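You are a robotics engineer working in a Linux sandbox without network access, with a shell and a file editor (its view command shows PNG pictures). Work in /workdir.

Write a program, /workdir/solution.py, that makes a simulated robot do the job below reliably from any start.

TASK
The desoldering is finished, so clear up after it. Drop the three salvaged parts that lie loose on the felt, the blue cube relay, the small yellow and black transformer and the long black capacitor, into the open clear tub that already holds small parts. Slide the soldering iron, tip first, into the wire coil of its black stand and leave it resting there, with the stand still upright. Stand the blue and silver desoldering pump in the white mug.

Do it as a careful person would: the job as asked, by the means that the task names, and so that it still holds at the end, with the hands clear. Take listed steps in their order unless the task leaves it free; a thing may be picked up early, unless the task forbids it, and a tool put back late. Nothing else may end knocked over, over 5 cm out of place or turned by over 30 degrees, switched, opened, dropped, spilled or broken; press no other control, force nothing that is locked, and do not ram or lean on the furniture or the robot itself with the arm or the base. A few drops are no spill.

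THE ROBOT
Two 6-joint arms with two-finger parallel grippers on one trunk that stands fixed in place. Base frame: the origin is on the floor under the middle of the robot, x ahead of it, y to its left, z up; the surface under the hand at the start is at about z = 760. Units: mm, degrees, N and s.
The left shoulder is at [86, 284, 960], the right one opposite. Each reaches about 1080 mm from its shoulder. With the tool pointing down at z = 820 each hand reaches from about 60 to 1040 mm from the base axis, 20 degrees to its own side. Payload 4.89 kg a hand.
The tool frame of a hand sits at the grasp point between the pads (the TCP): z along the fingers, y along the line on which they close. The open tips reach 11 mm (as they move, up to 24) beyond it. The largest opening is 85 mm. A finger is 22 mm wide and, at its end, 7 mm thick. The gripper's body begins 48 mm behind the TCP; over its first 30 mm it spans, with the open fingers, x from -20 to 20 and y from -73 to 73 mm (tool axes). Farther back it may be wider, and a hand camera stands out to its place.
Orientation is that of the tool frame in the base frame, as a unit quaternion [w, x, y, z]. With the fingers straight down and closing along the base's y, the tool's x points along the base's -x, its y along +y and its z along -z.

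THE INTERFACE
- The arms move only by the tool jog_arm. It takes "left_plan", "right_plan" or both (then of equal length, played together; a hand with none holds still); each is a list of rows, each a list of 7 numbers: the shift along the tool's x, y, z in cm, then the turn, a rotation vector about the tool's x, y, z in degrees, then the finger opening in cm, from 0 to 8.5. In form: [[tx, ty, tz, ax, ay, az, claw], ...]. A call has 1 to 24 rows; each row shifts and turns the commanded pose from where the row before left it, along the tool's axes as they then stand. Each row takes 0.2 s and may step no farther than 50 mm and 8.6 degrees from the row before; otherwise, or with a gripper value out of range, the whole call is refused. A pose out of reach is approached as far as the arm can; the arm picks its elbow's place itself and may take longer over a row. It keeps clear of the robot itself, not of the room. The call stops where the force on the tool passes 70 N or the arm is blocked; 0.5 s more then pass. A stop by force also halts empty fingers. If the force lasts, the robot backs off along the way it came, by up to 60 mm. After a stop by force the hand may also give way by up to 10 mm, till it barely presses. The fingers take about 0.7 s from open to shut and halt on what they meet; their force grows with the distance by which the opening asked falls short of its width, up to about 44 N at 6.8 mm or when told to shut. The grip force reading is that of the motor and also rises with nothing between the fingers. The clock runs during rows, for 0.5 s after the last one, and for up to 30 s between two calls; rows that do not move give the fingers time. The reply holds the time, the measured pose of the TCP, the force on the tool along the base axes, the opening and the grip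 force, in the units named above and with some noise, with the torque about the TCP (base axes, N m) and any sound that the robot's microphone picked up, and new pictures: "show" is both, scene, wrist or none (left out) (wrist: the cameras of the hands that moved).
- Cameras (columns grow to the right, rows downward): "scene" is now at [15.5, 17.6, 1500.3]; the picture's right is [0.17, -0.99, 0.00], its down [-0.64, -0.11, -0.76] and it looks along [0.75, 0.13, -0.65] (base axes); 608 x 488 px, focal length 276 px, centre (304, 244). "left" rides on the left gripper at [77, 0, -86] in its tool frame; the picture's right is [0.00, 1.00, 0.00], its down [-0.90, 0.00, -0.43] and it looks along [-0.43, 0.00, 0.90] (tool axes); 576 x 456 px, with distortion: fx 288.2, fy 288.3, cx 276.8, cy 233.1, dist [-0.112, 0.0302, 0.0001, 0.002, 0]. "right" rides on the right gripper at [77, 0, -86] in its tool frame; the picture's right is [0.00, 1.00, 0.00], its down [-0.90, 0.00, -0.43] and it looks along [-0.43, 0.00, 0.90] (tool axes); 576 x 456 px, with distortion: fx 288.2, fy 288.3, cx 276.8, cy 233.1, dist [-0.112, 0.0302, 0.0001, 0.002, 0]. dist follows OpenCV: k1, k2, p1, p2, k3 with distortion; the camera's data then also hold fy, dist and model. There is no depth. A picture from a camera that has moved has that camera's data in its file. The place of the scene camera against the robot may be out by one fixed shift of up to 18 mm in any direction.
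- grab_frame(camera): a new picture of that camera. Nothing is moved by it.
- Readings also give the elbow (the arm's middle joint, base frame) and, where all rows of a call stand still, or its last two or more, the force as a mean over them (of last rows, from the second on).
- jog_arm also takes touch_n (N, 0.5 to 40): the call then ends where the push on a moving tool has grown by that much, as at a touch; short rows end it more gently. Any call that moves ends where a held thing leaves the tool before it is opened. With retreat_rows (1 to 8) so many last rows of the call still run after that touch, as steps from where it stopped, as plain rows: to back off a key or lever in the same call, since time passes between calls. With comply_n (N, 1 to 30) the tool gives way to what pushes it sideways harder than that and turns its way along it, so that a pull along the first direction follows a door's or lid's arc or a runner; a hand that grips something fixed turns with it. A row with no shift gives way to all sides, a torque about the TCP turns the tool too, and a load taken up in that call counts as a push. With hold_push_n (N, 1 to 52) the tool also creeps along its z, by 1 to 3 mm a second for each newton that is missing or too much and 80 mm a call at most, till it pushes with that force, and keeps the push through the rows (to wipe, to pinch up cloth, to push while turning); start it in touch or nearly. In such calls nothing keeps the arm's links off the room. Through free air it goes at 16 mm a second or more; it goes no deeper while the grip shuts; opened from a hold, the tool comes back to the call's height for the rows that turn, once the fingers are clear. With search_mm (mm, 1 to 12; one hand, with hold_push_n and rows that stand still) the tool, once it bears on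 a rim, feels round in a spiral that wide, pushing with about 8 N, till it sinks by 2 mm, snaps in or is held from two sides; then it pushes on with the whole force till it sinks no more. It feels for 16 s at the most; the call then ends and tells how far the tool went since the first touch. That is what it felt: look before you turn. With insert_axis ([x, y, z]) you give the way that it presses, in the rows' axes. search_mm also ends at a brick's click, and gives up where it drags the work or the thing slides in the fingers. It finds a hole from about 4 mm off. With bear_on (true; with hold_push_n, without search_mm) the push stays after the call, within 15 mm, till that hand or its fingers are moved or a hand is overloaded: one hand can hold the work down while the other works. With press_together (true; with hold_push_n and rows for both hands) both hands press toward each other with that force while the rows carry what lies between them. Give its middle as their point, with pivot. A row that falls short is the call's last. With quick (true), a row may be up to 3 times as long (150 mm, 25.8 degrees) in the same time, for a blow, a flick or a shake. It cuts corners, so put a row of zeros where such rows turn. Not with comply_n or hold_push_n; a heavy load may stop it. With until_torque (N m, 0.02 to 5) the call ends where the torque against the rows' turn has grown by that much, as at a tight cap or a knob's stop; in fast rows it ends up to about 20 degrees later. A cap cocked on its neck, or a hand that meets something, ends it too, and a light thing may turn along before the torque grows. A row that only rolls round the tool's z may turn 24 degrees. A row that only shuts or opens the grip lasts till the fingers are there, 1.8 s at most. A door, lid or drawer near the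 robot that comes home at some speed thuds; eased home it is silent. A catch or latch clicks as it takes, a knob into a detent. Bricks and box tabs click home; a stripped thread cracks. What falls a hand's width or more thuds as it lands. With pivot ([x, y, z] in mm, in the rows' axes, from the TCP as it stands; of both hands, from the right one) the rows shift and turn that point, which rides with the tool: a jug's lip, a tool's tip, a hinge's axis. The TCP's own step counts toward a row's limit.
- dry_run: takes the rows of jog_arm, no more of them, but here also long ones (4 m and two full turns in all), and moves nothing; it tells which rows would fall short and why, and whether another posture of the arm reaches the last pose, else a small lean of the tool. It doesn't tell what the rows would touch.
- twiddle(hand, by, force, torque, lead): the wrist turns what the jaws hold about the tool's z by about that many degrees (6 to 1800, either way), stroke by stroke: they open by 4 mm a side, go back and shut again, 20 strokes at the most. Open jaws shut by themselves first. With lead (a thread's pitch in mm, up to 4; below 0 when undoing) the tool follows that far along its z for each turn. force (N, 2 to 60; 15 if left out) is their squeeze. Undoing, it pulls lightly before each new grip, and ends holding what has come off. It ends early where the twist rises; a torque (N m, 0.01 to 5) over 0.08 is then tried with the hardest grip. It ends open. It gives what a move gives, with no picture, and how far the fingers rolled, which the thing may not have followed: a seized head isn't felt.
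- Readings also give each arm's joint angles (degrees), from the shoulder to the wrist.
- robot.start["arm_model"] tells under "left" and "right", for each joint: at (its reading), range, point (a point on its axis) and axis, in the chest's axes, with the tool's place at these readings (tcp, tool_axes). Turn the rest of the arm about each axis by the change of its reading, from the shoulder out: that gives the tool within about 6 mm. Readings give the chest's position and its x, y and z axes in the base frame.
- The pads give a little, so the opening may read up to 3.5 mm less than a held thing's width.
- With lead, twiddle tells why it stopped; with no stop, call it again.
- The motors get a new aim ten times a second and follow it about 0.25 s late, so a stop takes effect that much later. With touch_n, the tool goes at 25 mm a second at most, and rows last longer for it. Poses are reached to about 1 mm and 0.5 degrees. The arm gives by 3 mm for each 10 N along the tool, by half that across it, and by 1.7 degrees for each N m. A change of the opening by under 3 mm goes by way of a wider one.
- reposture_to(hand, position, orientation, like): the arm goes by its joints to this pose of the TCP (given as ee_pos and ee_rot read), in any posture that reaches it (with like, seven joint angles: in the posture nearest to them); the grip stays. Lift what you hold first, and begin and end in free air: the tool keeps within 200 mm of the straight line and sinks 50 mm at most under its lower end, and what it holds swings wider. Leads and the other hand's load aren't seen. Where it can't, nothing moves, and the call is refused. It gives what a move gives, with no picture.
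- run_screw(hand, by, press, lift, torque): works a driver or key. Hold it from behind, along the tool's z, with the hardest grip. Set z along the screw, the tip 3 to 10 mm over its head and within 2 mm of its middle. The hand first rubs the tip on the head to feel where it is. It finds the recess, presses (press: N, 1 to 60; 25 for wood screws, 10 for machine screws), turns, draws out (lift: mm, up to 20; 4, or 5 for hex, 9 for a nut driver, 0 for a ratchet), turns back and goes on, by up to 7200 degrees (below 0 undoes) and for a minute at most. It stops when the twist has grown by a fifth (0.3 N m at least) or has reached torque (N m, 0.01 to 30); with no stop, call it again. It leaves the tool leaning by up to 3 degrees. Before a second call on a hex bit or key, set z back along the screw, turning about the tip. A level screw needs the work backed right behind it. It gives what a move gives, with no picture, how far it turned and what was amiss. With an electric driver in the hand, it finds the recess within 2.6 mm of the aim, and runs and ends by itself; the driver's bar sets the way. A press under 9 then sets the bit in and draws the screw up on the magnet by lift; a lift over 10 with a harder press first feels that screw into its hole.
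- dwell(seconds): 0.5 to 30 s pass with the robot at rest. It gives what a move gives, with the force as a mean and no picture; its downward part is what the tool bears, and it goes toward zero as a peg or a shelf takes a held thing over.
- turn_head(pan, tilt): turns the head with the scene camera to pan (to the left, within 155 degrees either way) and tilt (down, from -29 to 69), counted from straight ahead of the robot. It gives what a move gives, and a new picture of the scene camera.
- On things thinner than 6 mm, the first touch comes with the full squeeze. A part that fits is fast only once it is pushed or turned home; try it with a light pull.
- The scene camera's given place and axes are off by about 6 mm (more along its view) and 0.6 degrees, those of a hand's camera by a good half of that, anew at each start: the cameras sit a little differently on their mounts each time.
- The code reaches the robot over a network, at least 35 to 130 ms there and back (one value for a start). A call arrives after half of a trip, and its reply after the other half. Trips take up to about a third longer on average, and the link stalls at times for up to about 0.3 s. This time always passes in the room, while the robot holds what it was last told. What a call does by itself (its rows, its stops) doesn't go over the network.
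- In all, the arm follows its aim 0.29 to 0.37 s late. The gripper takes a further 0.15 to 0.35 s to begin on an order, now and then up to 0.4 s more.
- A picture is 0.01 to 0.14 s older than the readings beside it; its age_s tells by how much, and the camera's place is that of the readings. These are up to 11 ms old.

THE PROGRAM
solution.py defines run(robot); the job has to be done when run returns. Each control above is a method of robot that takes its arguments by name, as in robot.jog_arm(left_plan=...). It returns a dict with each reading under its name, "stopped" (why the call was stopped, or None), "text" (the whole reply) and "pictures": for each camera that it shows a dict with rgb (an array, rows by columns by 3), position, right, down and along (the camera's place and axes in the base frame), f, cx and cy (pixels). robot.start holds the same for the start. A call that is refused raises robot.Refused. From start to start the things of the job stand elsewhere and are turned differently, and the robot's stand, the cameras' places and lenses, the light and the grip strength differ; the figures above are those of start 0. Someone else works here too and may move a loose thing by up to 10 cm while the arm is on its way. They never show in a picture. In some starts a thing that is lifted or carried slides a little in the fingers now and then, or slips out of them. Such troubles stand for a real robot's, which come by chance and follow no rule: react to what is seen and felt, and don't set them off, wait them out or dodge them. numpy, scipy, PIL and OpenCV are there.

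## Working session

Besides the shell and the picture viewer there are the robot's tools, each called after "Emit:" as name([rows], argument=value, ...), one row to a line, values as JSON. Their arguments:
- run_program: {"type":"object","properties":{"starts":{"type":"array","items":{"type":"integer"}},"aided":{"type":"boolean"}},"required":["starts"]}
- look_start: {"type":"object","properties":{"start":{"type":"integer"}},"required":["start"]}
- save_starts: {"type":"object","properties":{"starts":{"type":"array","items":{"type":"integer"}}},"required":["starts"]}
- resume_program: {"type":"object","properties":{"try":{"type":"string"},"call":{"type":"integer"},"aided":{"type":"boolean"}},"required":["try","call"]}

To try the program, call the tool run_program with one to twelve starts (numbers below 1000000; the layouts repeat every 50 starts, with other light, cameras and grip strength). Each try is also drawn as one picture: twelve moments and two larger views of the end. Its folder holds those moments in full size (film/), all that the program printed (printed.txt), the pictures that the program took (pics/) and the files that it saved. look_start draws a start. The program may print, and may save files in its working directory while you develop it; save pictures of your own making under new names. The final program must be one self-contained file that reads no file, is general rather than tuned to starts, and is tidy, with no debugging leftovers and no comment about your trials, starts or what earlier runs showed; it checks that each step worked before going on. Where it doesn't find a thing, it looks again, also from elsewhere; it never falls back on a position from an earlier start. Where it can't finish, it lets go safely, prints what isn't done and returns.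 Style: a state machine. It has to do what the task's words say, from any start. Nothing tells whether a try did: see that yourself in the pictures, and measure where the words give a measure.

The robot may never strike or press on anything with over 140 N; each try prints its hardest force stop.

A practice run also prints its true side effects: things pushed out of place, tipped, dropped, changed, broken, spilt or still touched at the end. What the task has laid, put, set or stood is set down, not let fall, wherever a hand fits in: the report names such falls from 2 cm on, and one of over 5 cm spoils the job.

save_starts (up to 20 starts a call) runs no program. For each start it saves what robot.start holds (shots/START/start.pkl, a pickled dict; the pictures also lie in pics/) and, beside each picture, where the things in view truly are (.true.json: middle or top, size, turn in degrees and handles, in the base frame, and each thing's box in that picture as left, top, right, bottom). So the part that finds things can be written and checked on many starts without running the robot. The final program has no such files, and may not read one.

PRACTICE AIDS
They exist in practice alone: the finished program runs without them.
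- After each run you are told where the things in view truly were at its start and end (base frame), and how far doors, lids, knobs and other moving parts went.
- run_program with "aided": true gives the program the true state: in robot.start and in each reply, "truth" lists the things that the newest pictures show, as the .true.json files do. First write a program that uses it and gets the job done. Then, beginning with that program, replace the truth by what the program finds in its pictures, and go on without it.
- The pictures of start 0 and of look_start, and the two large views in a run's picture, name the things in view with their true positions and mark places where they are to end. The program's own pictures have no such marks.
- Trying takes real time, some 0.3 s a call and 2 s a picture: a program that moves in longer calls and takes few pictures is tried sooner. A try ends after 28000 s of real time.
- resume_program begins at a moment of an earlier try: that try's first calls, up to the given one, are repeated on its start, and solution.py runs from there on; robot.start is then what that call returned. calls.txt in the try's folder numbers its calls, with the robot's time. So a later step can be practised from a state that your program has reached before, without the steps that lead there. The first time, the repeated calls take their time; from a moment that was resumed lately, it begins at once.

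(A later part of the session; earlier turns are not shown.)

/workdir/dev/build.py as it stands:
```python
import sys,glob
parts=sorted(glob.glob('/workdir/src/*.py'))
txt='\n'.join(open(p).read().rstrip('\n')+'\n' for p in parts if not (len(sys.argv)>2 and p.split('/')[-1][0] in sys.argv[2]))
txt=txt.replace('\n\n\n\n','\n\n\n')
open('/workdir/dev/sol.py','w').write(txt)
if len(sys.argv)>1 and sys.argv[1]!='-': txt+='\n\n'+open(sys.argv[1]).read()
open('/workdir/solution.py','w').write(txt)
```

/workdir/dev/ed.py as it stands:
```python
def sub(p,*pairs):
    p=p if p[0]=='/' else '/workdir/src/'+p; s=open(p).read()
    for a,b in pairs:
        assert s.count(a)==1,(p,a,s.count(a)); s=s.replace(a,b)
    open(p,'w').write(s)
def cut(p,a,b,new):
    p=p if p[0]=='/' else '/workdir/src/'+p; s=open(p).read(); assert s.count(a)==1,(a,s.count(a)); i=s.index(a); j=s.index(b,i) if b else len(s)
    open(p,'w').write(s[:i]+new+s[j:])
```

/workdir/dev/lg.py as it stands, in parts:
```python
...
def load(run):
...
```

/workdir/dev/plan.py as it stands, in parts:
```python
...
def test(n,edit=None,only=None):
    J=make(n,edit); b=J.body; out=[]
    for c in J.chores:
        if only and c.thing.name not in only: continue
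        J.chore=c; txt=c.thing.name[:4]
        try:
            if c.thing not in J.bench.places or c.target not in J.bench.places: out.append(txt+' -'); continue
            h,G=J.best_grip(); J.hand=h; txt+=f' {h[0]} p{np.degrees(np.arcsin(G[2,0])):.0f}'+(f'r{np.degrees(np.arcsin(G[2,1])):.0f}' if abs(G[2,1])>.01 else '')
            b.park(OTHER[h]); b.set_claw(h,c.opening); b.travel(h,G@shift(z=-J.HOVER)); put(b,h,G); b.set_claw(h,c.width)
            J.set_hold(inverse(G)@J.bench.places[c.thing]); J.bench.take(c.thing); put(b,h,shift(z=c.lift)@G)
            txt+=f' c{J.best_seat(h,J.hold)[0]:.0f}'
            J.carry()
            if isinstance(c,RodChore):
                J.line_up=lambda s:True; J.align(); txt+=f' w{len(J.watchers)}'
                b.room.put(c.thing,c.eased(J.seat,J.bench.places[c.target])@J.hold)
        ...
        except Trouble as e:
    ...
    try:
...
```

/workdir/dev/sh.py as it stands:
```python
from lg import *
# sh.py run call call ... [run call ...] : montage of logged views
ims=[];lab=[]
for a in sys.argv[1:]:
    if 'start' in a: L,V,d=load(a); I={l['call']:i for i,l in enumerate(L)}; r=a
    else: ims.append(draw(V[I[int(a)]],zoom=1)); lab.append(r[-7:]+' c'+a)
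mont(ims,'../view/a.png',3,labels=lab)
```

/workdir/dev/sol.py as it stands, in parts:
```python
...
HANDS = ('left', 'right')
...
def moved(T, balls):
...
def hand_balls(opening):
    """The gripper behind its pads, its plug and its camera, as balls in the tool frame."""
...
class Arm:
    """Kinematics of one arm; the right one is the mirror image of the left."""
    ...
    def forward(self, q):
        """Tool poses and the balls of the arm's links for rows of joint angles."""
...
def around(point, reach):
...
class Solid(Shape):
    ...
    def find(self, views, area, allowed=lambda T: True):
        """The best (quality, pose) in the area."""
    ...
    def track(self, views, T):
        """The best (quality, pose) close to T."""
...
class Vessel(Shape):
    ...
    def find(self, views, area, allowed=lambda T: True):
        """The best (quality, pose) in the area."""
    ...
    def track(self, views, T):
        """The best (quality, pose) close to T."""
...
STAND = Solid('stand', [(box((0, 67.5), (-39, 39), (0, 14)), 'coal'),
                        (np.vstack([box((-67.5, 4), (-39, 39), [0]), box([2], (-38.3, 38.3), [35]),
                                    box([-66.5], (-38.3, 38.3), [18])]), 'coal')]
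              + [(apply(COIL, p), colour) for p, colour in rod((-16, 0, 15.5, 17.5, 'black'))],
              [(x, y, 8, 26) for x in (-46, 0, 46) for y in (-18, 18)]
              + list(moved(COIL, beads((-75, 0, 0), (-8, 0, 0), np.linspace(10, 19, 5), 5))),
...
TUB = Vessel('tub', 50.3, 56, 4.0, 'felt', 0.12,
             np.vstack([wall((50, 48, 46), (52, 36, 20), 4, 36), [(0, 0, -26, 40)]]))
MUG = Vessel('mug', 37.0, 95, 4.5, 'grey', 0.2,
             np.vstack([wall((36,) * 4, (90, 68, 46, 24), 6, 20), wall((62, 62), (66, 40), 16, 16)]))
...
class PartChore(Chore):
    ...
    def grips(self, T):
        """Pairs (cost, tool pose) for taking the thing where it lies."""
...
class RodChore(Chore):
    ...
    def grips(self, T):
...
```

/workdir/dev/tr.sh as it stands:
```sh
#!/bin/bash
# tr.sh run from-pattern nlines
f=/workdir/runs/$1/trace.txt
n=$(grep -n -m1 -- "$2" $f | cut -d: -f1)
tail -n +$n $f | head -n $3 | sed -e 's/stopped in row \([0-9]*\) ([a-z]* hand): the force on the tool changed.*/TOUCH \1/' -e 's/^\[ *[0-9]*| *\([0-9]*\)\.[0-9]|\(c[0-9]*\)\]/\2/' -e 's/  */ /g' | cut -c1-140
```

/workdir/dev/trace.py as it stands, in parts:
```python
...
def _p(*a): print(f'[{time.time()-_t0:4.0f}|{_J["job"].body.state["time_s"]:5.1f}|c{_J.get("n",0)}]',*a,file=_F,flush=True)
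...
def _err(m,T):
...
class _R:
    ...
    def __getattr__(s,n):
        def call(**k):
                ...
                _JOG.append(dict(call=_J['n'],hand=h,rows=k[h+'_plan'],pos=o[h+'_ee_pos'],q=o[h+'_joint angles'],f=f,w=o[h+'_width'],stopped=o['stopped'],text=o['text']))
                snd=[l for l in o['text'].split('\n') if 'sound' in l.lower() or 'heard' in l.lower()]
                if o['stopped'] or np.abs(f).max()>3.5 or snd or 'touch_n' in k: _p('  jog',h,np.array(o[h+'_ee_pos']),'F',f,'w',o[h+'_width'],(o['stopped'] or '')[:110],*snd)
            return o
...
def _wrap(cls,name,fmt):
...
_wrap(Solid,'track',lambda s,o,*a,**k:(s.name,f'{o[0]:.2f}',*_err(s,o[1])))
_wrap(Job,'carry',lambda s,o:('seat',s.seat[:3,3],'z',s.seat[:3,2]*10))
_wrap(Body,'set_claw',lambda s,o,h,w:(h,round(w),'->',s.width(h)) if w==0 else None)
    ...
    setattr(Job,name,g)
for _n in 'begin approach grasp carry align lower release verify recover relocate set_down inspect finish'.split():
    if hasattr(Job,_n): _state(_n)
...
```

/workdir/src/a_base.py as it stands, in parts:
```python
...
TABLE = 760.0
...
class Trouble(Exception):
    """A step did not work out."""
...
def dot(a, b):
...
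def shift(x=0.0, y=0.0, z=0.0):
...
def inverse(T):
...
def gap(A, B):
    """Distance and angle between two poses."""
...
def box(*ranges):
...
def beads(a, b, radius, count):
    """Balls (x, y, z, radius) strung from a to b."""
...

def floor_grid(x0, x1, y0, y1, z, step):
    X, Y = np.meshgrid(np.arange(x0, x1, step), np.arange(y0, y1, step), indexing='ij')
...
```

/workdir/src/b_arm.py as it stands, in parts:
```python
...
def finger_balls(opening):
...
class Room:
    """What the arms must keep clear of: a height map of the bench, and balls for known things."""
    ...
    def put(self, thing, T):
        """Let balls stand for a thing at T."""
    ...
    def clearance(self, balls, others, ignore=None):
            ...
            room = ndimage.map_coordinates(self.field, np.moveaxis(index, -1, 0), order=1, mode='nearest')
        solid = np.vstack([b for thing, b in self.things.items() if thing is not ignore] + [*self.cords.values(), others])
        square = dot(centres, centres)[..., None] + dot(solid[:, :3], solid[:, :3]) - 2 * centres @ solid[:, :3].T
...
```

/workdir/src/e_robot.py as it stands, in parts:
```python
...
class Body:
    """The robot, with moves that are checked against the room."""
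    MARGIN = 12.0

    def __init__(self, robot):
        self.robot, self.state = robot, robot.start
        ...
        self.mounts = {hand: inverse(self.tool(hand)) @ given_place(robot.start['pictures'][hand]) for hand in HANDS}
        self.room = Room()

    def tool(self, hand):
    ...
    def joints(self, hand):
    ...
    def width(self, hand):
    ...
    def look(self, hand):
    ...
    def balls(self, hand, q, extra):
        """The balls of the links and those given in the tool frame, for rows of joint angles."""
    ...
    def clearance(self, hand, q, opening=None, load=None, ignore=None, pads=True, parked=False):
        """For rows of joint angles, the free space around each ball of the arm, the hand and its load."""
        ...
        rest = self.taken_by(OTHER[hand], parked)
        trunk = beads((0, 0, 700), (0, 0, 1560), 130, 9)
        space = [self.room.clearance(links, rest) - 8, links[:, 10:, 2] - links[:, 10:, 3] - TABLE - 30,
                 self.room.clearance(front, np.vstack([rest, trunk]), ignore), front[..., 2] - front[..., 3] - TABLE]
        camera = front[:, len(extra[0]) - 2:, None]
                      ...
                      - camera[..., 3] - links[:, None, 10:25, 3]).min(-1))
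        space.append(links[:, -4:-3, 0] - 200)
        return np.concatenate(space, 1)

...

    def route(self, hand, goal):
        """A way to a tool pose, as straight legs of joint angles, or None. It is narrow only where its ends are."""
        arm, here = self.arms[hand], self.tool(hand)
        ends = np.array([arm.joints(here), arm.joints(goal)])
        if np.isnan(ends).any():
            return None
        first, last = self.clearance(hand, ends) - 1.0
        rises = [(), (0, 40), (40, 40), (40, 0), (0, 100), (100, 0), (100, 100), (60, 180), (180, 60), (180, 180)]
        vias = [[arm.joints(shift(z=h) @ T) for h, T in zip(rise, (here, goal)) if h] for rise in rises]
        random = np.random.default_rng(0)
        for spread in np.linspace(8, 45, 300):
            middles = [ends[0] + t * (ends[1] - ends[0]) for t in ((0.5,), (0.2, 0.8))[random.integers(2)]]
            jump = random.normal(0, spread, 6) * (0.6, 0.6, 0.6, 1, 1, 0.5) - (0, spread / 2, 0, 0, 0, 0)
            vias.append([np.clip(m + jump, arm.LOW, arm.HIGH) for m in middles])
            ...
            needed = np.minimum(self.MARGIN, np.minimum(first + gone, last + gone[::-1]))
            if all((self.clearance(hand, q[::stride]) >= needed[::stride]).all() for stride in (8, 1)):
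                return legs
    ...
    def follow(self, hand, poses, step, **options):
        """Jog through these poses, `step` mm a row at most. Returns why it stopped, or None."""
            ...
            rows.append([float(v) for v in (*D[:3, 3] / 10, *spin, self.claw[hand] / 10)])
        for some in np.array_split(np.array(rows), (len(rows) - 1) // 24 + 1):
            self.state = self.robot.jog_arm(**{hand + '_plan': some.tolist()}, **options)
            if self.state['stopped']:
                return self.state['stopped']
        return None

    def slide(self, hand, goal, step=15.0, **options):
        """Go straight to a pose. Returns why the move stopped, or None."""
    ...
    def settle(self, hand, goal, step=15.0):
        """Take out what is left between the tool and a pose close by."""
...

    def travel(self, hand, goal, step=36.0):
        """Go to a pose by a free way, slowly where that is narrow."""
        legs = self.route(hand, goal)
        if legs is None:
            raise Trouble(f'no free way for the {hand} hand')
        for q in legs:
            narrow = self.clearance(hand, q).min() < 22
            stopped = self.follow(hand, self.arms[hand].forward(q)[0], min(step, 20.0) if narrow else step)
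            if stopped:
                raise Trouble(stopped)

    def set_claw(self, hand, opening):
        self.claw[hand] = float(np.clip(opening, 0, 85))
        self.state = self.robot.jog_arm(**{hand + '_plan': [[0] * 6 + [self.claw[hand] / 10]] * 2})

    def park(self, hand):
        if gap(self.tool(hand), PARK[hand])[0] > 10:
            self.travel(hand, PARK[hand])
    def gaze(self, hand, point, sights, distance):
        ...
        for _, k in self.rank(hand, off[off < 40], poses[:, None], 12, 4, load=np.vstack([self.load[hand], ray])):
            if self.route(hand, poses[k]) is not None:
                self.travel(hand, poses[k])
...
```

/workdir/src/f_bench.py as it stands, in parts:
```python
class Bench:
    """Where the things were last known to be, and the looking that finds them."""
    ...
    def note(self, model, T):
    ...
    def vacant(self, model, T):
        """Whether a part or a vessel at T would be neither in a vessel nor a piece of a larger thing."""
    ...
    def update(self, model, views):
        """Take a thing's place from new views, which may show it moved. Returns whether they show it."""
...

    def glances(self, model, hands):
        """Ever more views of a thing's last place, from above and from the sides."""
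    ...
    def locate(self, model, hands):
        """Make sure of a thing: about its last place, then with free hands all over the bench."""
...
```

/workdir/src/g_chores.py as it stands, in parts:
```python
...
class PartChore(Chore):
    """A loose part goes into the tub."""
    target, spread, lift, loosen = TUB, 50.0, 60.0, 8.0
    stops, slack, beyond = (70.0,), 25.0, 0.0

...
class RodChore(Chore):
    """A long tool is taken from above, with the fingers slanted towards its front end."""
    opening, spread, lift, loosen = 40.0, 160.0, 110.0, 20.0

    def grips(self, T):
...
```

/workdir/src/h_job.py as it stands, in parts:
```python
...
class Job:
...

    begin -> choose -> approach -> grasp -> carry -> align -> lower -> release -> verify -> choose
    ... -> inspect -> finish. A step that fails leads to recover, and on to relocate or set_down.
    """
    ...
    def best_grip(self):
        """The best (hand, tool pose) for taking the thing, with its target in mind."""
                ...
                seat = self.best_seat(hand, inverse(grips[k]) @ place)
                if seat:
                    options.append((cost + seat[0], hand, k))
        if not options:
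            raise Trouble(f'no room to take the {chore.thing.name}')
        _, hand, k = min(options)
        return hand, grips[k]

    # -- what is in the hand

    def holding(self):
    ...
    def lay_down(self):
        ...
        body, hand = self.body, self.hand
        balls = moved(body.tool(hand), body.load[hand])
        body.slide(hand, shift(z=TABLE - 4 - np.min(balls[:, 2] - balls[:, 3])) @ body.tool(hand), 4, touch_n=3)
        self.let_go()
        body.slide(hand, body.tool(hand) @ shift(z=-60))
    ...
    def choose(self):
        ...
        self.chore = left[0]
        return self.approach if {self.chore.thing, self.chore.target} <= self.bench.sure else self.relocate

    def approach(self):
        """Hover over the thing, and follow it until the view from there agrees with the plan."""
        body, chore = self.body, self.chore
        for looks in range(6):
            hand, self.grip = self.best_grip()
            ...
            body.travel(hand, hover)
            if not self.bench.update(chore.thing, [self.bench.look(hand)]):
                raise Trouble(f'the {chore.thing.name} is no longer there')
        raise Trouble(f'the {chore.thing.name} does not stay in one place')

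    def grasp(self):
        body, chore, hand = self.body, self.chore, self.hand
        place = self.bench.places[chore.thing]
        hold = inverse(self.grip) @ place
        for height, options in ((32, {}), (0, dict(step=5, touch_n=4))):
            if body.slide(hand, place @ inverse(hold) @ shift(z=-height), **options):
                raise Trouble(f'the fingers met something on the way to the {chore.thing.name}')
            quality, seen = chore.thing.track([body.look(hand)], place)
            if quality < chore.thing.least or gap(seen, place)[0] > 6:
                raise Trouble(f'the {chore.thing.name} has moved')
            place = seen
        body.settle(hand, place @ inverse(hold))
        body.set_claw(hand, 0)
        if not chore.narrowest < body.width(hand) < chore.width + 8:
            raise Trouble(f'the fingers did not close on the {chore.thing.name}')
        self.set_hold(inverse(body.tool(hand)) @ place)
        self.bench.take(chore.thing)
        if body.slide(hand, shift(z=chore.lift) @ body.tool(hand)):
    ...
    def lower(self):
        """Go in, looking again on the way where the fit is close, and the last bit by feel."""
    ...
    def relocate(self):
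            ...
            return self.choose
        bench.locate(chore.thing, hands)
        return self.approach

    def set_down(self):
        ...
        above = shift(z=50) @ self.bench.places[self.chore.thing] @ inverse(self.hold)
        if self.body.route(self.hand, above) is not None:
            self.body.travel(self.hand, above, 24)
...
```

```bash
cd /workdir && dev/tr.sh 026_start12 "APPROACH iron" 60 | grep "jog\|best_grip\|track" | cut -c1-110 | head -22;  dev/tr.sh 026_start28 "APPROACH relay" 40 | grep "jog\|best_grip" | cut -c1-110 | head -12; grep -B3 "iron has moved" runs/026_start28/trace.txt | cut -c1-120 | head -3
```

```text
c97 best_grip right [ 619.6 -311.3 787.5] yaw -170 pitch 42 roll 0
c102 track iron 0.84 err [-0.7 0.5 0.3 0.5] tilt 1
c102 best_grip right [ 620. -310.7 787.5] yaw -169 pitch 42 roll 0
c105 track iron 0.76 err [0.7 0.3 0.3 0.7] tilt 1
c106 jog right [ 623. -311.7 789.1] F [0. 0.6 1.6] w 39.6 TOUCH 7
c111 best_grip right [ 629.3 -309.3 788.6] yaw -169 pitch 30 roll 0
c114 track iron 0.82 err [-0.9 0. 0.3 0.6] tilt 1
c114 best_grip right [ 628. -309.6 788.6] yaw -169 pitch 30 roll 0
c117 track iron 0.78 err [-0.4 0.5 0.3 0.5] tilt 1
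c118 jog right [ 629.9 -309. 790. ] F [0.7 0.1 0.4] w 39.9 TOUCH 7
c123 best_grip right [ 603.9 -314.1 788.6] yaw -169 pitch 30 roll 0
c126 track iron 0.82 err [-0.4 0.2 0.3 0.7] tilt 1
c126 best_grip right [ 603.9 -314.1 788.6] yaw -169 pitch 30 roll 0
c129 track iron 0.78 err [0.3 0.2 0.3 0.6] tilt 1
c130 jog right [ 605.7 -312.8 789.8] F [0.4 0.7 0.9] w 40.4 TOUCH 7
c135 best_grip right [ 607.6 -313.5 787.4] yaw -169 pitch 6 roll 0
c138 track iron 0.72 err [-0.4 0.6 0.3 0.8] tilt 1
c138 best_grip right [ 607.6 -313. 787.4] yaw -169 pitch 6 roll 0
c141 track iron 0.68 err [-0.4 0.5 0.3 0.5] tilt 1
c142 jog right [ 607.4 -313.6 788.4] F [-0.8 -0.4 0.9] w 40.3 TOUCH 7
c147 best_grip right [ 617.2 -311.6 787.4] yaw -169 pitch -6 roll 0
c150 track iron 0.71 err [-0.3 0.4 0.3 0.6] tilt 1
c36 best_grip right [692.9 328.3 788.6] yaw 86 pitch 32 roll 0
c40 best_grip right [695.8 324.6 791. ] yaw 111 pitch 32 roll 7
c44 jog right [695.7 317.7 801.2] F [-0.6 -0.4 0.4] w 31.6 TOUCH 7
c49 best_grip left [700.5 320.3 786.5] yaw 109 pitch 48 roll 0
c56 best_grip left [697.1 319.9 786.5] yaw 99 pitch 48 roll 0
c60 jog left [701.4 300.5 804.3] F [ 0.5 -0.9 1. ] w 31.9 TOUCH 3
c65 best_grip right [685. 333.6 791.4] yaw 15 pitch 24 roll -7
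c71 best_grip right [684. 333.5 791.4] yaw 16 pitch 24 roll -7
c75 jog right [684.1 333. 791.3] F [ 0.1 0.7 -0.6] w 31.9 
c84 jog right [469. 269.7 827. ] F [-0.1 -0.8 -0.5] w 15.5 
c85 jog right [469. 270.9 812.8] F [ 0.3 1.1 -0.1] w 15.5 
[ 358|302.1|c131]   track iron 0.66 err [-0.3 -0.2  0.3  0.1] tilt 1
[ 360|302.1|c132]   jog right [ 542.3 -197.7  787.8] F [-0.2 -0.5  0.6] w 39.9 
[ 361|304.5|c133]   track iron 0.23 err [ 0.2 -0.2  0.3  0.1] tilt 1
```

```bash
cd /workdir/dev && sed -i 's|ims.append(draw(V\[I\[int(a)\]\],zoom=1))|ims.append(cv2.resize(draw(V[I[int(a)]],zoom=1),None,fx=.75,fy=.75,interpolation=cv2.INTER_AREA))|' sh.py && python sh.py 026_start12 102 105 026_start8 113 026_start28 40 43 59
```

```text
(no output)
```

View /workdir/view/a.png

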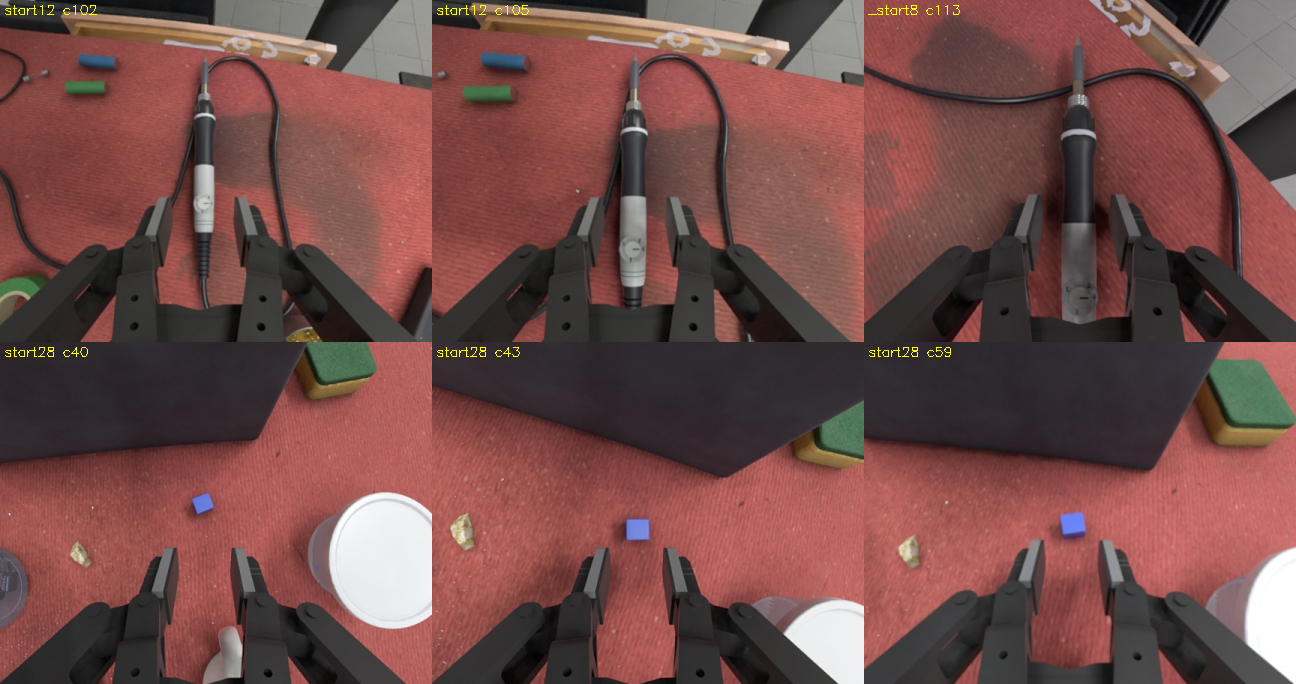

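```bash
cd /workdir/dev && python - <<'E'
from lg import *
import plan
L,V,d=load('026_start28')
for j in d['jog']:
    if j['call'] in (44,60):
        print(j['stopped'][:330]); h=j['hand']; A=Arm(h); q=np.delete(np.array(j['q']),2); T,links=A.forward(q[None]); B=np.vstack([links[0],moved(T[0],hand_balls(32))])
        lo,hi=np.array([611-163.5,527-125,760]),np.array([611+163.5,527+125,1130])
        D=np.linalg.norm(np.maximum(np.maximum(lo-B[:,:3],B[:,:3]-hi),0),axis=1)-B[:,3]; print('cab',D.argmin(),D.min().round(),B[D.argmin()])
        for n,c,r,top in (('mug',(794,128),42,855),('lidtub',(835,280),52,815),('tub',(469,271),52,816)):
            D=np.hypot(np.maximum(np.hypot(*(B[:,:2]-c).T)-r,0),np.maximum(B[:,2]-top,0))-B[:,3]; print(n,D.argmin(),D.min().round())
        print([x for x in j['text'].split('\n') if 'torque' in x and h in x])
for l in L:
    if l['call'] in (40,43,48,56,59,64,71): print(l['call'],[(t['name'],t['centre']) for t in l['truth'] if t['name'] in('mug','lidded spare tub')])
E
```

```text
stopped in row 7 (right hand): the force on the tool changed by as much as was asked; the commanded pose now lies on the row's line, as far along as the tool got
cab 55 47.0 [678. 330. 923.  25.]
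mug 54 67.0
lidtub 39 41.0
tub 49 116.0
['right_ft_torque: [-0.14, -0.06, -0.05]']
stopped in row 3 (left hand): the force on the tool changed by as much as was asked; the commanded pose now lies on the row's line, as far along as the tool got
cab 13 47.0 [ 472.  317. 1164.   45.]
mug 54 27.0
lidtub 40 25.0
tub 49 129.0
['left_ft_torque: [-0.19, -0.04, 0.0]']
40 [('mug', [716.0, 185.0, 807.0]), ('lidded spare tub', [835.0, 280.0, 787.0])]
43 [('mug', [716.0, 185.0, 807.0]), ('lidded spare tub', [835.0, 280.0, 787.0])]
56 [('mug', [716.0, 185.0, 807.0]), ('lidded spare tub', [835.0, 280.0, 787.0])]
59 [('mug', [715.0, 195.0, 809.0]), ('lidded spare tub', [835.0, 280.0, 787.0])]
71 [('mug', [716.0, 186.0, 807.0]), ('lidded spare tub', [835.0, 280.0, 787.0])]
```

```bash
cd /workdir && python - <<'E'
import sys; sys.path.insert(0,'dev')
from ed import *
cut('h_job.py','    def grasp(self):','        body.set_claw(hand, 0)','''    def grasp(self):
        """Close in by eye. What the fingertips meet in the last millimetres lies flat, and they close above it."""
        body, chore, hand = self.body, self.chore, self.hand
        place = self.bench.places[chore.thing]
        hold = inverse(self.grip) @ place
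        for height, options in ((32, {}), (0, dict(step=5, touch_n=4))):
            goal = place @ inverse(hold) @ shift(z=-height)
            met = body.slide(hand, goal, **options)
            if met and gap(body.tool(hand), goal)[0] > 6:
                raise Trouble(f'the fingers met something on the way to the {chore.thing.name}')
            quality, seen = chore.thing.track([body.look(hand)], place)
            if quality >= chore.thing.least and gap(seen, place)[0] < 6:
                place = seen
            elif height:
                raise Trouble(f'the {chore.thing.name} has moved')
        body.settle(hand, shift(z=chore.step_over if met else 0) @ place @ inverse(hold))
''')
sub('h_job.py',
('''    def approach(self):
''','''    def overlook(self):
        """Look down on the thing's place, to see that nothing has been put in the hand's way."""
        self.hand, _ = self.best_grip()
        self.bench.review(next(self.bench.glances(self.chore.thing, [self.hand]), []))
        return self.approach

    def approach(self):
'''),
("return self.approach if {self.chore.thing","return self.overlook if {self.chore.thing"),
("        bench.locate(chore.thing, hands)\n        return self.approach","        bench.locate(chore.thing, hands)\n        return self.overlook"),
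("    begin -> choose -> approach -> grasp -> carry -> align -> lower -> release -> verify -> choose\n    ... ->","    begin -> choose -> overlook -> approach -> grasp -> carry -> align -> lower -> release -> verify\n    -> choose ... ->"),
('''            if not self.bench.update(chore.thing, [self.bench.look(hand)]):
''','''            views = [self.bench.look(hand)]
            self.bench.review(views)
            if not self.bench.update(chore.thing, views):
'''),
("        body, chore = self.body, self.chore\n        for looks","        body, chore = self.body, self.chore\n        for looks"))
sub('g_chores.py',("    target, spread, lift, loosen = TUB, 50.0, 60.0, 8.0\n","    target, spread, lift, loosen, step_over = TUB, 50.0, 60.0, 8.0, 3.0\n"),
("    opening, spread, lift, loosen = 40.0, 160.0, 110.0, 20.0\n","    opening, spread, lift, loosen, step_over = 36.0, 160.0, 110.0, 20.0, 5.0\n"))
sub('f_bench.py',
('''    def glances(self''','''    def review(self, views):
        """Follow the things that stand on the bench, where these views show one of them well in a new place."""
        for model in self.sure & {TUB, MUG, STAND}:
            place = self.places[model]
            if views and model.track(views, place)[0] < 1.5 * model.least:
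                quality, T = model.find(views, around(place[:3, 3], 120), lambda T: self.vacant(model, T))
                if quality >= 1.5 * model.least:
                    self.note(model, T)

    def glances(self'''))
sub('e_robot.py',
("        self.room = Room()\n","        self.room, self.random = Room(), np.random.default_rng(0)\n"),
("        trunk = beads((0, 0, 700), (0, 0, 1560), 130, 9)\n",""),
("self.room.clearance(front, np.vstack([rest, trunk]), ignore), front","self.room.clearance(front, np.vstack([rest, TRUNK]), ignore), front"),
("        space.append(links[:, -4:-3, 0] - 200)\n","        space += [links[:, -4:-3, 0] - 200, nearness(links[:, 20:], TRUNK)]\n"),
("SWING = ","TRUNK = np.vstack([beads((0, 0, 1300), (0, 0, 1560), 130, 4)]\n                  + [beads((30, y, 700), (30, y, 1180), 165, 7) for y in (-70, 70)])\nSWING = "),
('''        rises = [(), (0, 40), (40, 40), (40, 0), (0, 100), (100, 0), (100, 100), (60, 180), (180, 60), (180, 180)]
        vias = [[arm.joints(shift(z=h) @ T) for h, T in zip(rise, (here, goal)) if h] for rise in rises]
        random = np.random.default_rng(0)
''','''        balls = np.vstack([hand_balls(85), finger_balls(self.width(hand)), self.load[hand]])
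        aloft = [max(TABLE + self.ALOFT - lowest(moved(T, balls)), 0) for T in (here, goal)]
        rises = box((0, 40, 100, 180), (0, 40, 100, 180))
        rises = rises[np.argsort(rises.sum(1), kind='stable')]
        vias = [[arm.joints(shift(z=h) @ T) for h, T in zip(rise, (here, goal)) if h]
                for rise in (*rises + aloft, *rises)]
        random = self.random
'''),
("    MARGIN = 12.0\n","    MARGIN = 12.0\n    ALOFT = 135.0  # Above all loose things, wherever they may have been put.\n"),
('''        for some in np.array_split(np.array(rows), (len(rows) - 1) // 24 + 1):
            self.state = self.robot.jog_arm(**{hand + '_plan': some.tolist()}, **options)
            if self.state['stopped']:
                return self.state['stopped']
        return None
''','''        for some in np.array_split(np.arange(len(rows)), (len(rows) - 1) // 24 + 1):
            self.state = self.robot.jog_arm(**{hand + '_plan': [rows[k] for k in some]}, **options)
            distance, angle = gap(self.tool(hand), stops[some[-1] + 1])
            if self.state['stopped'] or distance > 8 or angle > 3:
                return self.state['stopped'] or f'the {hand} hand fell short'
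        return None
'''))
cut('e_robot.py','    def travel(','    def set_claw','''    def travel(self, hand, goal, step=36.0):
        """Go to a pose by a free way, slowly where that is narrow, and by a new way if the arm falls short."""
        for _ in range(3):
            legs = self.route(hand, goal)
            if legs is None:
                raise Trouble(f'no free way for the {hand} hand')
            for q in legs:
                narrow = self.clearance(hand, q).min() < 22
                stopped = self.follow(hand, self.arms[hand].forward(q)[0], min(step, 20.0) if narrow else step)
                if stopped:
                    break
            if not stopped or self.state['stopped']:
                break
        if stopped:
            raise Trouble(stopped)

''')
sub('e_robot.py',("        random = self.random\n",""),("[random.integers(2)]","[self.random.integers(2)]"),("jump = random.normal","jump = self.random.normal"))
sub('a_base.py',("def floor_grid(",'''def lowest(balls):
    return np.min(balls[:, 2] - balls[:, 3])


def nearness(balls, others):
    """For each of the balls, the free space to the nearest of the others."""
    a, b = balls[..., :3], others[:, :3]
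    square = dot(a, a)[..., None] + dot(b, b) - 2 * a @ b.T
    return (np.sqrt(np.maximum(square, 0)) - others[:, 3]).min(-1) - balls[..., 3]


def floor_grid('''))
cut('b_arm.py',"        solid = np.vstack([b for thing",None,'''        things = [b for thing, b in self.things.items() if thing is not ignore]
        return np.minimum(room - balls[..., 3], nearness(balls, np.vstack([*things, *self.cords.values(), others])))
''')
sub('h_job.py',('''        balls = moved(body.tool(hand), body.load[hand])
        body.slide(hand, shift(z=TABLE - 4 - np.min(balls[:, 2] - balls[:, 3])) @ body.tool(hand), 4, touch_n=3)
''','''        height = lowest(moved(body.tool(hand), body.load[hand])) - TABLE
        body.slide(hand, shift(z=-height - 4) @ body.tool(hand), 4, touch_n=3)
'''))
sub('/workdir/dev/trace.py',("'begin approach","'begin overlook approach"),
("snd=[l for l in o['text'].split('\\n') if 'sound' in l.lower() or 'heard' in l.lower()]","snd=[l[-70:] for l in o['text'].split('\\n') if 'sound' in l.lower() or 'heard' in l.lower() or 'out of reach' in l]"),
("_wrap(Job,'carry'","_note=Bench.note\ndef _n2(s,m,T):\n    if m in s.places and m in (TUB,MUG,STAND) and gap(s.places[m],T)[0]>6: _p('  MOVED',m.name,T[:2,3]-s.places[m][:2,3],*_err(m,T))\n    return _note(s,m,T)\nBench.note=_n2\n_wrap(Job,'carry'"))
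sub('/workdir/dev/plan.py',("            h,G=J.best_grip();","            J.bench.review=lambda v:None; J.overlook(); h,G=J.best_grip();"))
E
python dev/build.py dev/trace.py; cd dev;  time timeout 570 python plan.py 2>&1 | grep -v "w2.*w2" | cut -c1-170
```

```text
5 rela r p0 c9 | tran r p0 c6 | capa r p0 c4 | iron r p30 c8 w2 | pump !!no free way for the left hand
7 rela r p32 c13 | tran r p0 c17 | capa r p0 c16 | iron r p30 c9 w2 | pump !!no free way for the left hand
14 rela r p0 c16 | tran r p0 c13 | capa r p0 c11 | iron l p42 c13 !!no free way for the left hand | pump l p30 c3 w2
real	5m36.525s
user	10m21.198s
sys	0m17.816s
```

```bash
cd /workdir && python - <<'E'
import sys; sys.path.insert(0,'dev')
from ed import *
sub('e_robot.py',
("        self.room, self.random = Room(), np.random.default_rng(0)\n","        self.came = {hand: [] for hand in HANDS}\n        self.room = Room()\n"),
("[self.random.integers(2)]","[random.integers(2)]"),("jump = self.random.normal","jump = random.normal"),
("                for rise in (*rises + aloft, *rises)]\n","                for rise in (*rises + aloft, *rises)] + [self.came[hand][:0:-1], self.came[hand][::-1]]\n        random = np.random.default_rng(int(self.state['time_s']))\n"),
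("            for q in legs:\n                narrow","            self.came[hand] = [q[0] for q in legs]\n            for q in legs:\n                narrow"))
E
python dev/build.py dev/trace.py; cd dev; cat > t22.py <<'E'
from plan import *
r0=Body.route
def route(s,h,goal):
    o=r0(s,h,goal)
    if o is None:
        A=s.arms[h]; e=np.array([A.joints(s.tool(h)),A.joints(goal)]); c=s.clearance(h,e); print(h,e,c.min(1),c.argmin(1),c.shape)
        for up in (0,100):
            q=np.linspace(A.joints(shift(z=up)@s.tool(h)),A.joints(shift(z=up)@goal),12); c=s.clearance(h,q); print(c.min(1),c.argmin(1))
    return o
Body.route=route
for n in (14,5,7): print(n,test(n,only=('iron','pump')))
E
python t22.py
```

```text
14 iron r p0 c5 w2 | pump l p30 c3 w2
5 iron r p30 c8 w2 | pump r p18 c4 w2
7 iron l p30 c5 w2 | pump l p30 c3 w2
```

```bash
cd /workdir/dev; sed -i "s/for n in (14,5,7): print(n,test(n,only=('iron','pump')))/for n in (14,5,7): print(n,test(n))/" t22.py; python t22.py
```

```text
left [[  61.   61.   48.  133.  126. -127.]
 [  25.   62.   20.   91.   90.   -2.]] [ 7. 12.] [29 80] (2, 198)
[  7. -21. -16.  24.  55.  52.  53.  59.  36.  18.   9.  12.] [29 29 29 29 80 80 80 80 80 80 80 80]
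[nan nan nan nan nan nan nan nan nan nan nan nan] [0 0 0 0 0 0 0 0 0 0 0 0]
14 rela r p0 c16 | tran r p0 c13 | capa r p0 c11 | iron l p42 c13 !!no free way for the left hand | pump l p30 c3 w2
5 rela r p0 c9 | tran r p0 c6 | capa r p0 c4 | iron r p30 c8 w2 | pump r p18 c4 w2
7 rela r p32 c13 | tran r p0 c17 | capa r p0 c16 | iron r p30 c9 w2 | pump r p18 c3 w2
```

```bash
cd /workdir && python - <<'E'
import sys; sys.path.insert(0,'dev')
from ed import *
sub('e_robot.py',
("    def route(self, hand, goal):","    def route(self, hand, goal, start=None, **how):"),
("        arm, here = self.arms[hand], self.tool(hand)\n","        arm, here = self.arms[hand], self.tool(hand) if start is None else start\n"),
("first, last = self.clearance(hand, ends) - 1.0","first, last = self.clearance(hand, ends, **how) - 1.0"),
("if all((self.clearance(hand, q[::stride]) >= needed[::stride]).all() for stride in (8, 1)):","if all((self.clearance(hand, q[::k], **how) >= needed[::k]).all() for k in (8, 1)):"))
cut('h_job.py',"                if seat:\n                    options","    # -- what is in the hand",'''                if seat:
                    options.append((cost + seat[0], hand, k, shift(*chore.stops[0] * seat[2]) @ seat[1]))
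        for _, hand, k, goal in sorted(options, key=lambda option: option[0]):
            load = moved(inverse(grips[k]) @ place, chore.thing.balls)
            if self.body.route(hand, goal, poses[k][2], opening=chore.width, load=load, ignore=chore.thing, parked=True):
                return hand, grips[k]
        raise Trouble(f'no room to take the {chore.thing.name}')

''')
sub('e_robot.py',("if self.route(hand, poses[k]) is not None:","if self.route(hand, poses[k]):"))
sub('h_job.py',("if self.body.route(self.hand, above) is not None:","if self.body.route(self.hand, above):"))
E
python dev/build.py dev/trace.py; cd dev; python plan.py 14 3
```

```text
14 rela r p0 c16 | tran r p0 c13 | capa r p0 c11 | iron l p6 c5 w2 | pump l p30 c3 w2
3 rela r p48r-11 c6 | tran r p8 c9 | capa r p0 c9 | iron l p42 c4 w2 | pump l p42 c2 w2
```

Emit:
run_program(starts=[28,12,14,19], aided=true)

```text
start 28: the program ran to its end; ended at 456 s after 195 calls; force stops 0; side effects: none; picture: runs/027_start28/film.png
truly, at the start (base frame, mm): small yellow transformer middle [570.0, 180.0, 768.0], turned -90.0 degrees; clear parts tub middle [469.0, 271.0, 788.0], turned -131.0 degrees; blue relay middle [694.0, 340.0, 767.0], turned 17.0 degrees; long black capacitor middle [470.0, 170.0, 766.0], turned -90.0 degrees; soldering iron middle [518.0, -208.0, 771.0], turned 23.0 degrees; iron stand coil top [696.0, -27.0, 803.0], turned -117.0 degrees; blue desoldering pump middle [529.0, 71.0, 770.0], turned -1.0 degrees; mug middle [794.0, 128.0, 807.0], turned 93.0 degrees; soldering iron stand middle [699.0, -42.0, 818.0], turned -117.0 degrees; black speaker cabinet middle [611.0, 527.0, 945.0], turned -90.0 degrees; soldering iron heat dial middle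 [570.0, -186.0, 780.0], turned to 150.0 degrees (shut 0.0, open 250.0); brass wool middle [715.0, -200.0, 781.0], slid to -0.0 (shut 0.0, open 14.0); brass wool tip cleaner middle [715.0, -200.0, 775.0], turned -90.0 degrees; desoldering pump release button middle [524.0, 71.0, 784.0], slid to -0.0 (shut 0.0, open 3.0); desoldering pump plunger middle [565.0, 70.0, 774.0], slid to 45.0 (shut 0.0, open 48.0); soldering iron cord middle [703.0, -345.0, 773.0]
truly, at the end (base frame, mm): small yellow transformer middle [470.0, 270.0, 784.0], turned -90.0 degrees; clear parts tub middle [469.0, 271.0, 788.0], turned -131.0 degrees; blue relay middle [468.0, 286.0, 771.0], turned 12.0 degrees; long black capacitor middle [460.0, 242.0, 784.0], turned 80.0 degrees; soldering iron middle [779.0, -70.0, 903.0], turned -27.0 degrees; iron stand coil top [694.0, -26.0, 803.0], turned -117.0 degrees; blue desoldering pump middle [813.0, 95.0, 856.0], turned -38.0 degrees; mug middle [794.0, 128.0, 807.0], turned 93.0 degrees; soldering iron stand middle [698.0, -42.0, 818.0], turned -117.0 degrees; black speaker cabinet middle [611.0, 527.0, 945.0], turned -90.0 degrees; penlight battery middle [450.0, -470.0, 767.0], turned -90.0 degrees; small black capacitor middle [454.0, 298.0, 769.0], turned -146.0 degrees; penlight battery middle [490.0, -470.0, 767.0], turned -82.0 degrees; small yellow capacitor middle [466.0, 301.0, 766.0], turned -126.0 degrees; pale yellow disc capacitor middle [460.0, 251.0, 776.0], turned -116.0 degrees; black transistor middle [487.0, 292.0, 766.0], turned -81.0 degrees
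truly, parts that move: soldering iron heat dial turns from 0 (shut) to 250 (open) degrees: 150 at the start, 150 to 150 on the way, 150 at the end; brass wool slides from 0 (shut) to 14 (open) mm: -0 at the start, -0 to -0 on the way, -0 at the end; desoldering pump release button slides from 0 (shut) to 3 (open) mm: -0 at the start, -0 to -0 on the way, -0 at the end; desoldering pump plunger slides from 0 (shut) to 48 (open) mm: 45 at the start, 45 to 45 on the way, 45 at the end; tweezers leg turns from 0 (shut) to 5 (open) degrees: -0 at the start, -0 to -0 on the way, -0 at the end

start 12: the program ran to its end; ended at 552 s after 227 calls; force stops 0; side effects: none; picture: runs/027_start12/film.png
truly, at the start (base frame, mm): small yellow transformer middle [620.0, 180.0, 768.0], turned -90.0 degrees; clear parts tub middle [755.0, 297.0, 788.0], turned -160.0 degrees; long black capacitor middle [520.0, 170.0, 766.0], turned -90.0 degrees; soldering iron middle [595.0, -316.0, 771.0], turned 10.0 degrees; iron stand coil top [746.0, -27.0, 803.0], turned -117.0 degrees; blue desoldering pump middle [579.0, 71.0, 770.0], turned -1.0 degrees; mug middle [840.0, 174.0, 807.0], turned -1.0 degrees; soldering iron stand middle [749.0, -42.0, 818.0], turned -117.0 degrees; black speaker cabinet middle [661.0, 528.0, 945.0], turned -90.0 degrees; rosin lump middle [618.0, 300.0, 764.0], turned -90.0 degrees; desoldering pump release button middle [574.0, 71.0, 784.0], slid to -0.0 (shut 0.0, open 3.0); desoldering pump plunger middle [615.0, 70.0, 774.0], slid to 45.0 (shut 0.0, open 48.0); dark purple capacitor middle [756.0, 288.0, 770.0], turned -110.0 degrees; small black capacitor middle [756.0, 318.0, 769.0], turned -165.0 degrees; small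 yellow capacitor middle [765.0, 323.0, 766.0], turned -153.0 degrees; black capacitor middle [783.0, 289.0, 770.0], turned -35.0 degrees
truly, at the end (base frame, mm): small yellow transformer middle [784.0, 303.0, 780.0], turned 10.0 degrees; clear parts tub middle [755.0, 297.0, 788.0], turned -160.0 degrees; blue relay middle [766.0, 310.0, 771.0], turned -50.0 degrees; long black capacitor middle [765.0, 311.0, 785.0], turned -41.0 degrees; soldering iron middle [830.0, -69.0, 902.0], turned -27.0 degrees; iron stand coil top [745.0, -26.0, 803.0], turned -117.0 degrees; blue desoldering pump middle [903.0, 194.0, 856.0], turned 44.0 degrees; mug middle [904.0, 176.0, 807.0], turned -2.0 degrees; soldering iron stand middle [749.0, -41.0, 818.0], turned -117.0 degrees; black speaker cabinet middle [661.0, 528.0, 945.0], turned -90.0 degrees; penlight battery middle [500.0, -470.0, 767.0], turned -90.0 degrees
truly, parts that move: desoldering pump release button slides from 0 (shut) to 3 (open) mm: -0 at the start, -0 to -0 on the way, -0 at the end; desoldering pump plunger slides from 0 (shut) to 48 (open) mm: 45 at the start, 45 to 45 on the way, 45 at the end; brass wool slides from 0 (shut) to 14 (open) mm: -0 at the start, -0 to -0 on the way, -0 at the end; soldering iron heat dial turns from 0 (shut) to 250 (open) degrees: 150 at the start, 150 to 150 on the way, 150 at the end; tweezers leg turns from 0 (shut) to 5 (open) degrees: -0 at the start, -0 to -0 on the way, -0 at the end; left bench drawer slides from 0 (shut) to 320 (open) mm: 92 at the start, 92 to 92 on the way, 92 at the end
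align: the iron is not in line with the stand
align: the pump is not in line with the mug

start 14: the program ran to its end; ended at 643 s after 268 calls; force stops 0; side effects: none; picture: runs/027_start14/film.png
truly, at the start (base frame, mm): small yellow transformer middle [570.0, 180.0, 768.0], turned -90.0 degrees; clear parts tub middle [663.0, 298.0, 788.0], turned 93.0 degrees; blue relay middle [507.0, 28.0, 767.0], turned -28.0 degrees; long black capacitor middle [470.0, 170.0, 766.0], turned -90.0 degrees; soldering iron middle [523.0, -374.0, 771.0], turned -180.0 degrees; iron stand coil top [696.0, -27.0, 803.0], turned -117.0 degrees; blue desoldering pump middle [529.0, 71.0, 770.0], turned -1.0 degrees; mug middle [867.0, 138.0, 807.0], turned 129.0 degrees; soldering iron stand middle [699.0, -42.0, 818.0], turned -117.0 degrees; brass wool middle [715.0, -200.0, 781.0], slid to -0.0 (shut 0.0, open 14.0); soldering iron cord middle [544.0, -331.0, 771.0]; black speaker cabinet middle [611.0, 527.0, 945.0], turned -90.0 degrees; brass wool tip cleaner middle [715.0, -200.0, 775.0], turned -90.0 degrees; rosin lump middle [568.0, 300.0, 764.0], turned -90.0 degrees; desoldering pump release button middle [524.0, 71.0, 784.0], slid to -0.0 (shut 0.0, open 3.0); black capacitor middle [648.0, 274.0, 770.0], turned -142.0 degrees
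truly, at the end (base frame, mm): small yellow transformer middle [676.0, 298.0, 786.0], turned 21.0 degrees; clear parts tub middle [663.0, 298.0, 788.0], turned 93.0 degrees; blue relay middle [679.0, 300.0, 771.0], turned 62.0 degrees; long black capacitor middle [675.0, 317.0, 777.0], turned -21.0 degrees; soldering iron middle [777.0, -73.0, 904.0], turned -29.0 degrees; iron stand coil top [693.0, -27.0, 803.0], turned -118.0 degrees; blue desoldering pump middle [891.0, 144.0, 856.0], turned 51.0 degrees; mug middle [867.0, 138.0, 807.0], turned 129.0 degrees; soldering iron stand middle [697.0, -43.0, 818.0], turned -118.0 degrees; black speaker cabinet middle [611.0, 527.0, 945.0], turned -90.0 degrees; penlight battery middle [450.0, -470.0, 767.0], turned -90.0 degrees; penlight battery middle [490.0, -470.0, 767.0], turned -82.0 degrees
truly, parts that move: brass wool slides from 0 (shut) to 14 (open) mm: -0 at the start, -0 to -0 on the way, -0 at the end; desoldering pump release button slides from 0 (shut) to 3 (open) mm: -0 at the start, -0 to -0 on the way, -0 at the end; soldering iron heat dial turns from 0 (shut) to 250 (open) degrees: 150 at the start, 150 to 150 on the way, 150 at the end; desoldering pump plunger slides from 0 (shut) to 48 (open) mm: 45 at the start, 45 to 45 on the way, 45 at the end; tweezers leg turns from 0 (shut) to 5 (open) degrees: -0 at the start, -0 to -0 on the way, -0 at the end; left bench drawer slides from 0 (shut) to 320 (open) mm: 92 at the start, 92 to 92 on the way, 92 at the end
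carry: no free way for the left hand
carry: no free way for the left hand
carry: no free way for the left hand
carry: no free way for the left hand
grasp: the iron did not come up
grasp: the pump has moved

start 19: the program ran to its end; ended at 589 s after 243 calls; force stops 0; side effects: none; picture: runs/027_start19/film.png
truly, at the start (base frame, mm): small yellow transformer middle [620.0, 230.0, 768.0], turned -90.0 degrees; clear parts tub middle [749.0, 347.0, 788.0], turned 154.0 degrees; blue relay middle [461.0, 116.0, 767.0], turned 25.0 degrees; long black capacitor middle [520.0, 220.0, 766.0], turned -90.0 degrees; soldering iron middle [663.0, -225.0, 771.0], turned -84.0 degrees; iron stand coil top [746.0, 23.0, 803.0], turned -117.0 degrees; blue desoldering pump middle [579.0, 121.0, 770.0], turned -1.0 degrees; mug middle [933.0, 169.0, 807.0], turned -164.0 degrees; soldering iron stand middle [749.0, 8.0, 818.0], turned -117.0 degrees; black speaker cabinet middle [661.0, 578.0, 945.0], turned -90.0 degrees; rosin lump middle [618.0, 350.0, 764.0], turned -90.0 degrees; desoldering pump release button middle [574.0, 121.0, 784.0], slid to -0.0 (shut 0.0, open 3.0); dark purple capacitor middle [744.0, 340.0, 770.0], turned -157.0 degrees; desoldering pump plunger middle [615.0, 120.0, 774.0], slid to 45.0 (shut 0.0, open 48.0); black capacitor middle [763.0, 322.0, 770.0], turned -81.0 degrees; small black capacitor middle [765.0, 361.0, 769.0], turned 149.0 degrees
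truly, at the end (base frame, mm): small yellow transformer middle [757.0, 372.0, 774.0], turned -101.0 degrees; clear parts tub middle [748.0, 347.0, 788.0], turned 153.0 degrees; blue relay middle [461.0, 116.0, 767.0], turned 25.0 degrees; long black capacitor middle [753.0, 354.0, 778.0], turned 171.0 degrees; soldering iron middle [829.0, -19.0, 904.0], turned -28.0 degrees; iron stand coil top [745.0, 24.0, 803.0], turned -116.0 degrees; blue desoldering pump middle [967.0, 191.0, 856.0], turned 48.0 degrees; mug middle [933.0, 169.0, 807.0], turned -164.0 degrees; soldering iron stand middle [748.0, 9.0, 818.0], turned -116.0 degrees; black speaker cabinet middle [661.0, 578.0, 945.0], turned -90.0 degrees
truly, parts that move: desoldering pump release button slides from 0 (shut) to 3 (open) mm: -0 at the start, -0 to -0 on the way, -0 at the end; desoldering pump plunger slides from 0 (shut) to 48 (open) mm: 45 at the start, 45 to 45 on the way, 45 at the end; brass wool slides from 0 (shut) to 14 (open) mm: -0 at the start, -0 to -0 on the way, -0 at the end; soldering iron heat dial turns from 0 (shut) to 250 (open) degrees: 150 at the start, 150 to 150 on the way, 150 at the end; tweezers leg turns from 0 (shut) to 5 (open) degrees: -0 at the start, -0 to -0 on the way, -0 at the end; left bench drawer slides from 0 (shut) to 320 (open) mm: 92 at the start, 92 to 92 on the way, 92 at the end
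relocate: the relay was not found
relocate: the relay was not found
relocate: the relay was not found
relocate: the relay was not found
relocate: the relay was not found
relocate: the relay was not found
relocate: the relay was not found
Not done: the relay into the tub
```

```bash
cd /workdir
grep "find relay" runs/027_start19/trace.txt | cut -c1-110 | head -3; dev/tr.sh 027_start12 "ALIGN iron" 9 | cut -c1-110; grep MOVED runs/027*/trace.txt | cut -c1-140;  dev/tr.sh 027_start14 "APPROACH iron" 60 | grep -v "RECOVER\|RELOC\|gaze\|stand\|mug\|tub" | cut -c1-120 | head -32
```

```text
[ 128| 87.0|c34]   find relay 0.27 [ 499.9 -426.9   77.4] err [  38.9 -542.9  -37.6] tilt 0
[ 189|175.2|c58]   find relay 0.27 [ 500.1 -426.4   77.4] err [  39.1 -542.4  -37.6] tilt 0
[ 234|236.2|c83]   find relay 0.27 [ 499.9 -428.4   76.8] err [  38.9 -544.4  -38.2] tilt 0
c134 ALIGN iron
c136 gaze left True [156.6 168.5 132.6]
c138 measure_hold tip [101.9 0. 107.6] axis [-38.9] err [0.3 0. 0.8 0.7] tilt 49
c138 track stand 0.19 err [ 1.2 -1.3 -179.7] tilt 0
c138 find stand 0.85 [ 736.7 -38.8 -116.8] err [-0.3 -3. 0.2] tilt 0
c138 !! Trouble('the iron is not in line with the stand')
c138 RECOVER iron
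c138 RELOCATE iron
c142 gaze left True [ 61.4 61.7 322.2]
runs/027_start12/trace.txt:[ 569|481.9|c197]   MOVED mug [64.  3.] err [1.  0.3 0. ] tilt 0
runs/027_start14/trace.txt:[ 270|231.2|c90]   MOVED stand [ 7.6 -1.4] err [  8.1  -2.2 176.3] tilt 0
runs/027_start14/trace.txt:[ 383|338.3|c136]   MOVED stand [-7.9  2.1] err [ 0.2 -0.1 -0.2] tilt 0
runs/027_start14/trace.txt:[ 691|627.4|c264]   MOVED stand [-5.   4.1] err [-0.6  0.4 -0.3] tilt 0
c121 APPROACH iron
c121 best_grip left [ 509.8 -373.5 787.5] yaw 0 pitch 42 roll 0
c126 track iron 0.86 err [1.2 0. 0.3 0.3] tilt 1
c126 best_grip left [ 510.2 -374. 787.5] yaw 0 pitch 42 roll 0
c127 GRASP iron
c129 track iron 0.71 err [ 0.4 -0.1 0.3 0.4] tilt 1
c130 jog left [ 509.7 -375.5 787.5] F [ 0.1 0.9 -0.9] w 35.7 
c131 track iron 0.52 err [ 0.2 -0.3 0.3 0.4] tilt 1
c133 set_claw left 0 -> 18.5
c134 CARRY iron
c134 !! Trouble('no free way for the left hand')
c136 CARRY iron
c137 !! Trouble('no free way for the left hand')
c139 CARRY iron
c140 !! Trouble('no free way for the left hand')
c142 CARRY iron
c143 !! Trouble('no free way for the left hand')
c143 SET_DOWN iron
c145 jog left [ 511. -374.8 791.8] F [-0.2 -0.3 -1.2] w 18.5 TOUCH 14
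c154 find iron 0.75 [ 646.4 -370.4 -178.3] err [ 0.9 -0. 0.3 -0.3] tilt 1
c154 OVERLOOK iron
c154 best_grip right [ 508.8 -374.5 788.6] yaw 2 pitch 18 roll 0
c158 APPROACH iron
c158 best_grip right [ 508.8 -374.5 788.6] yaw 2 pitch 18 roll 0
```

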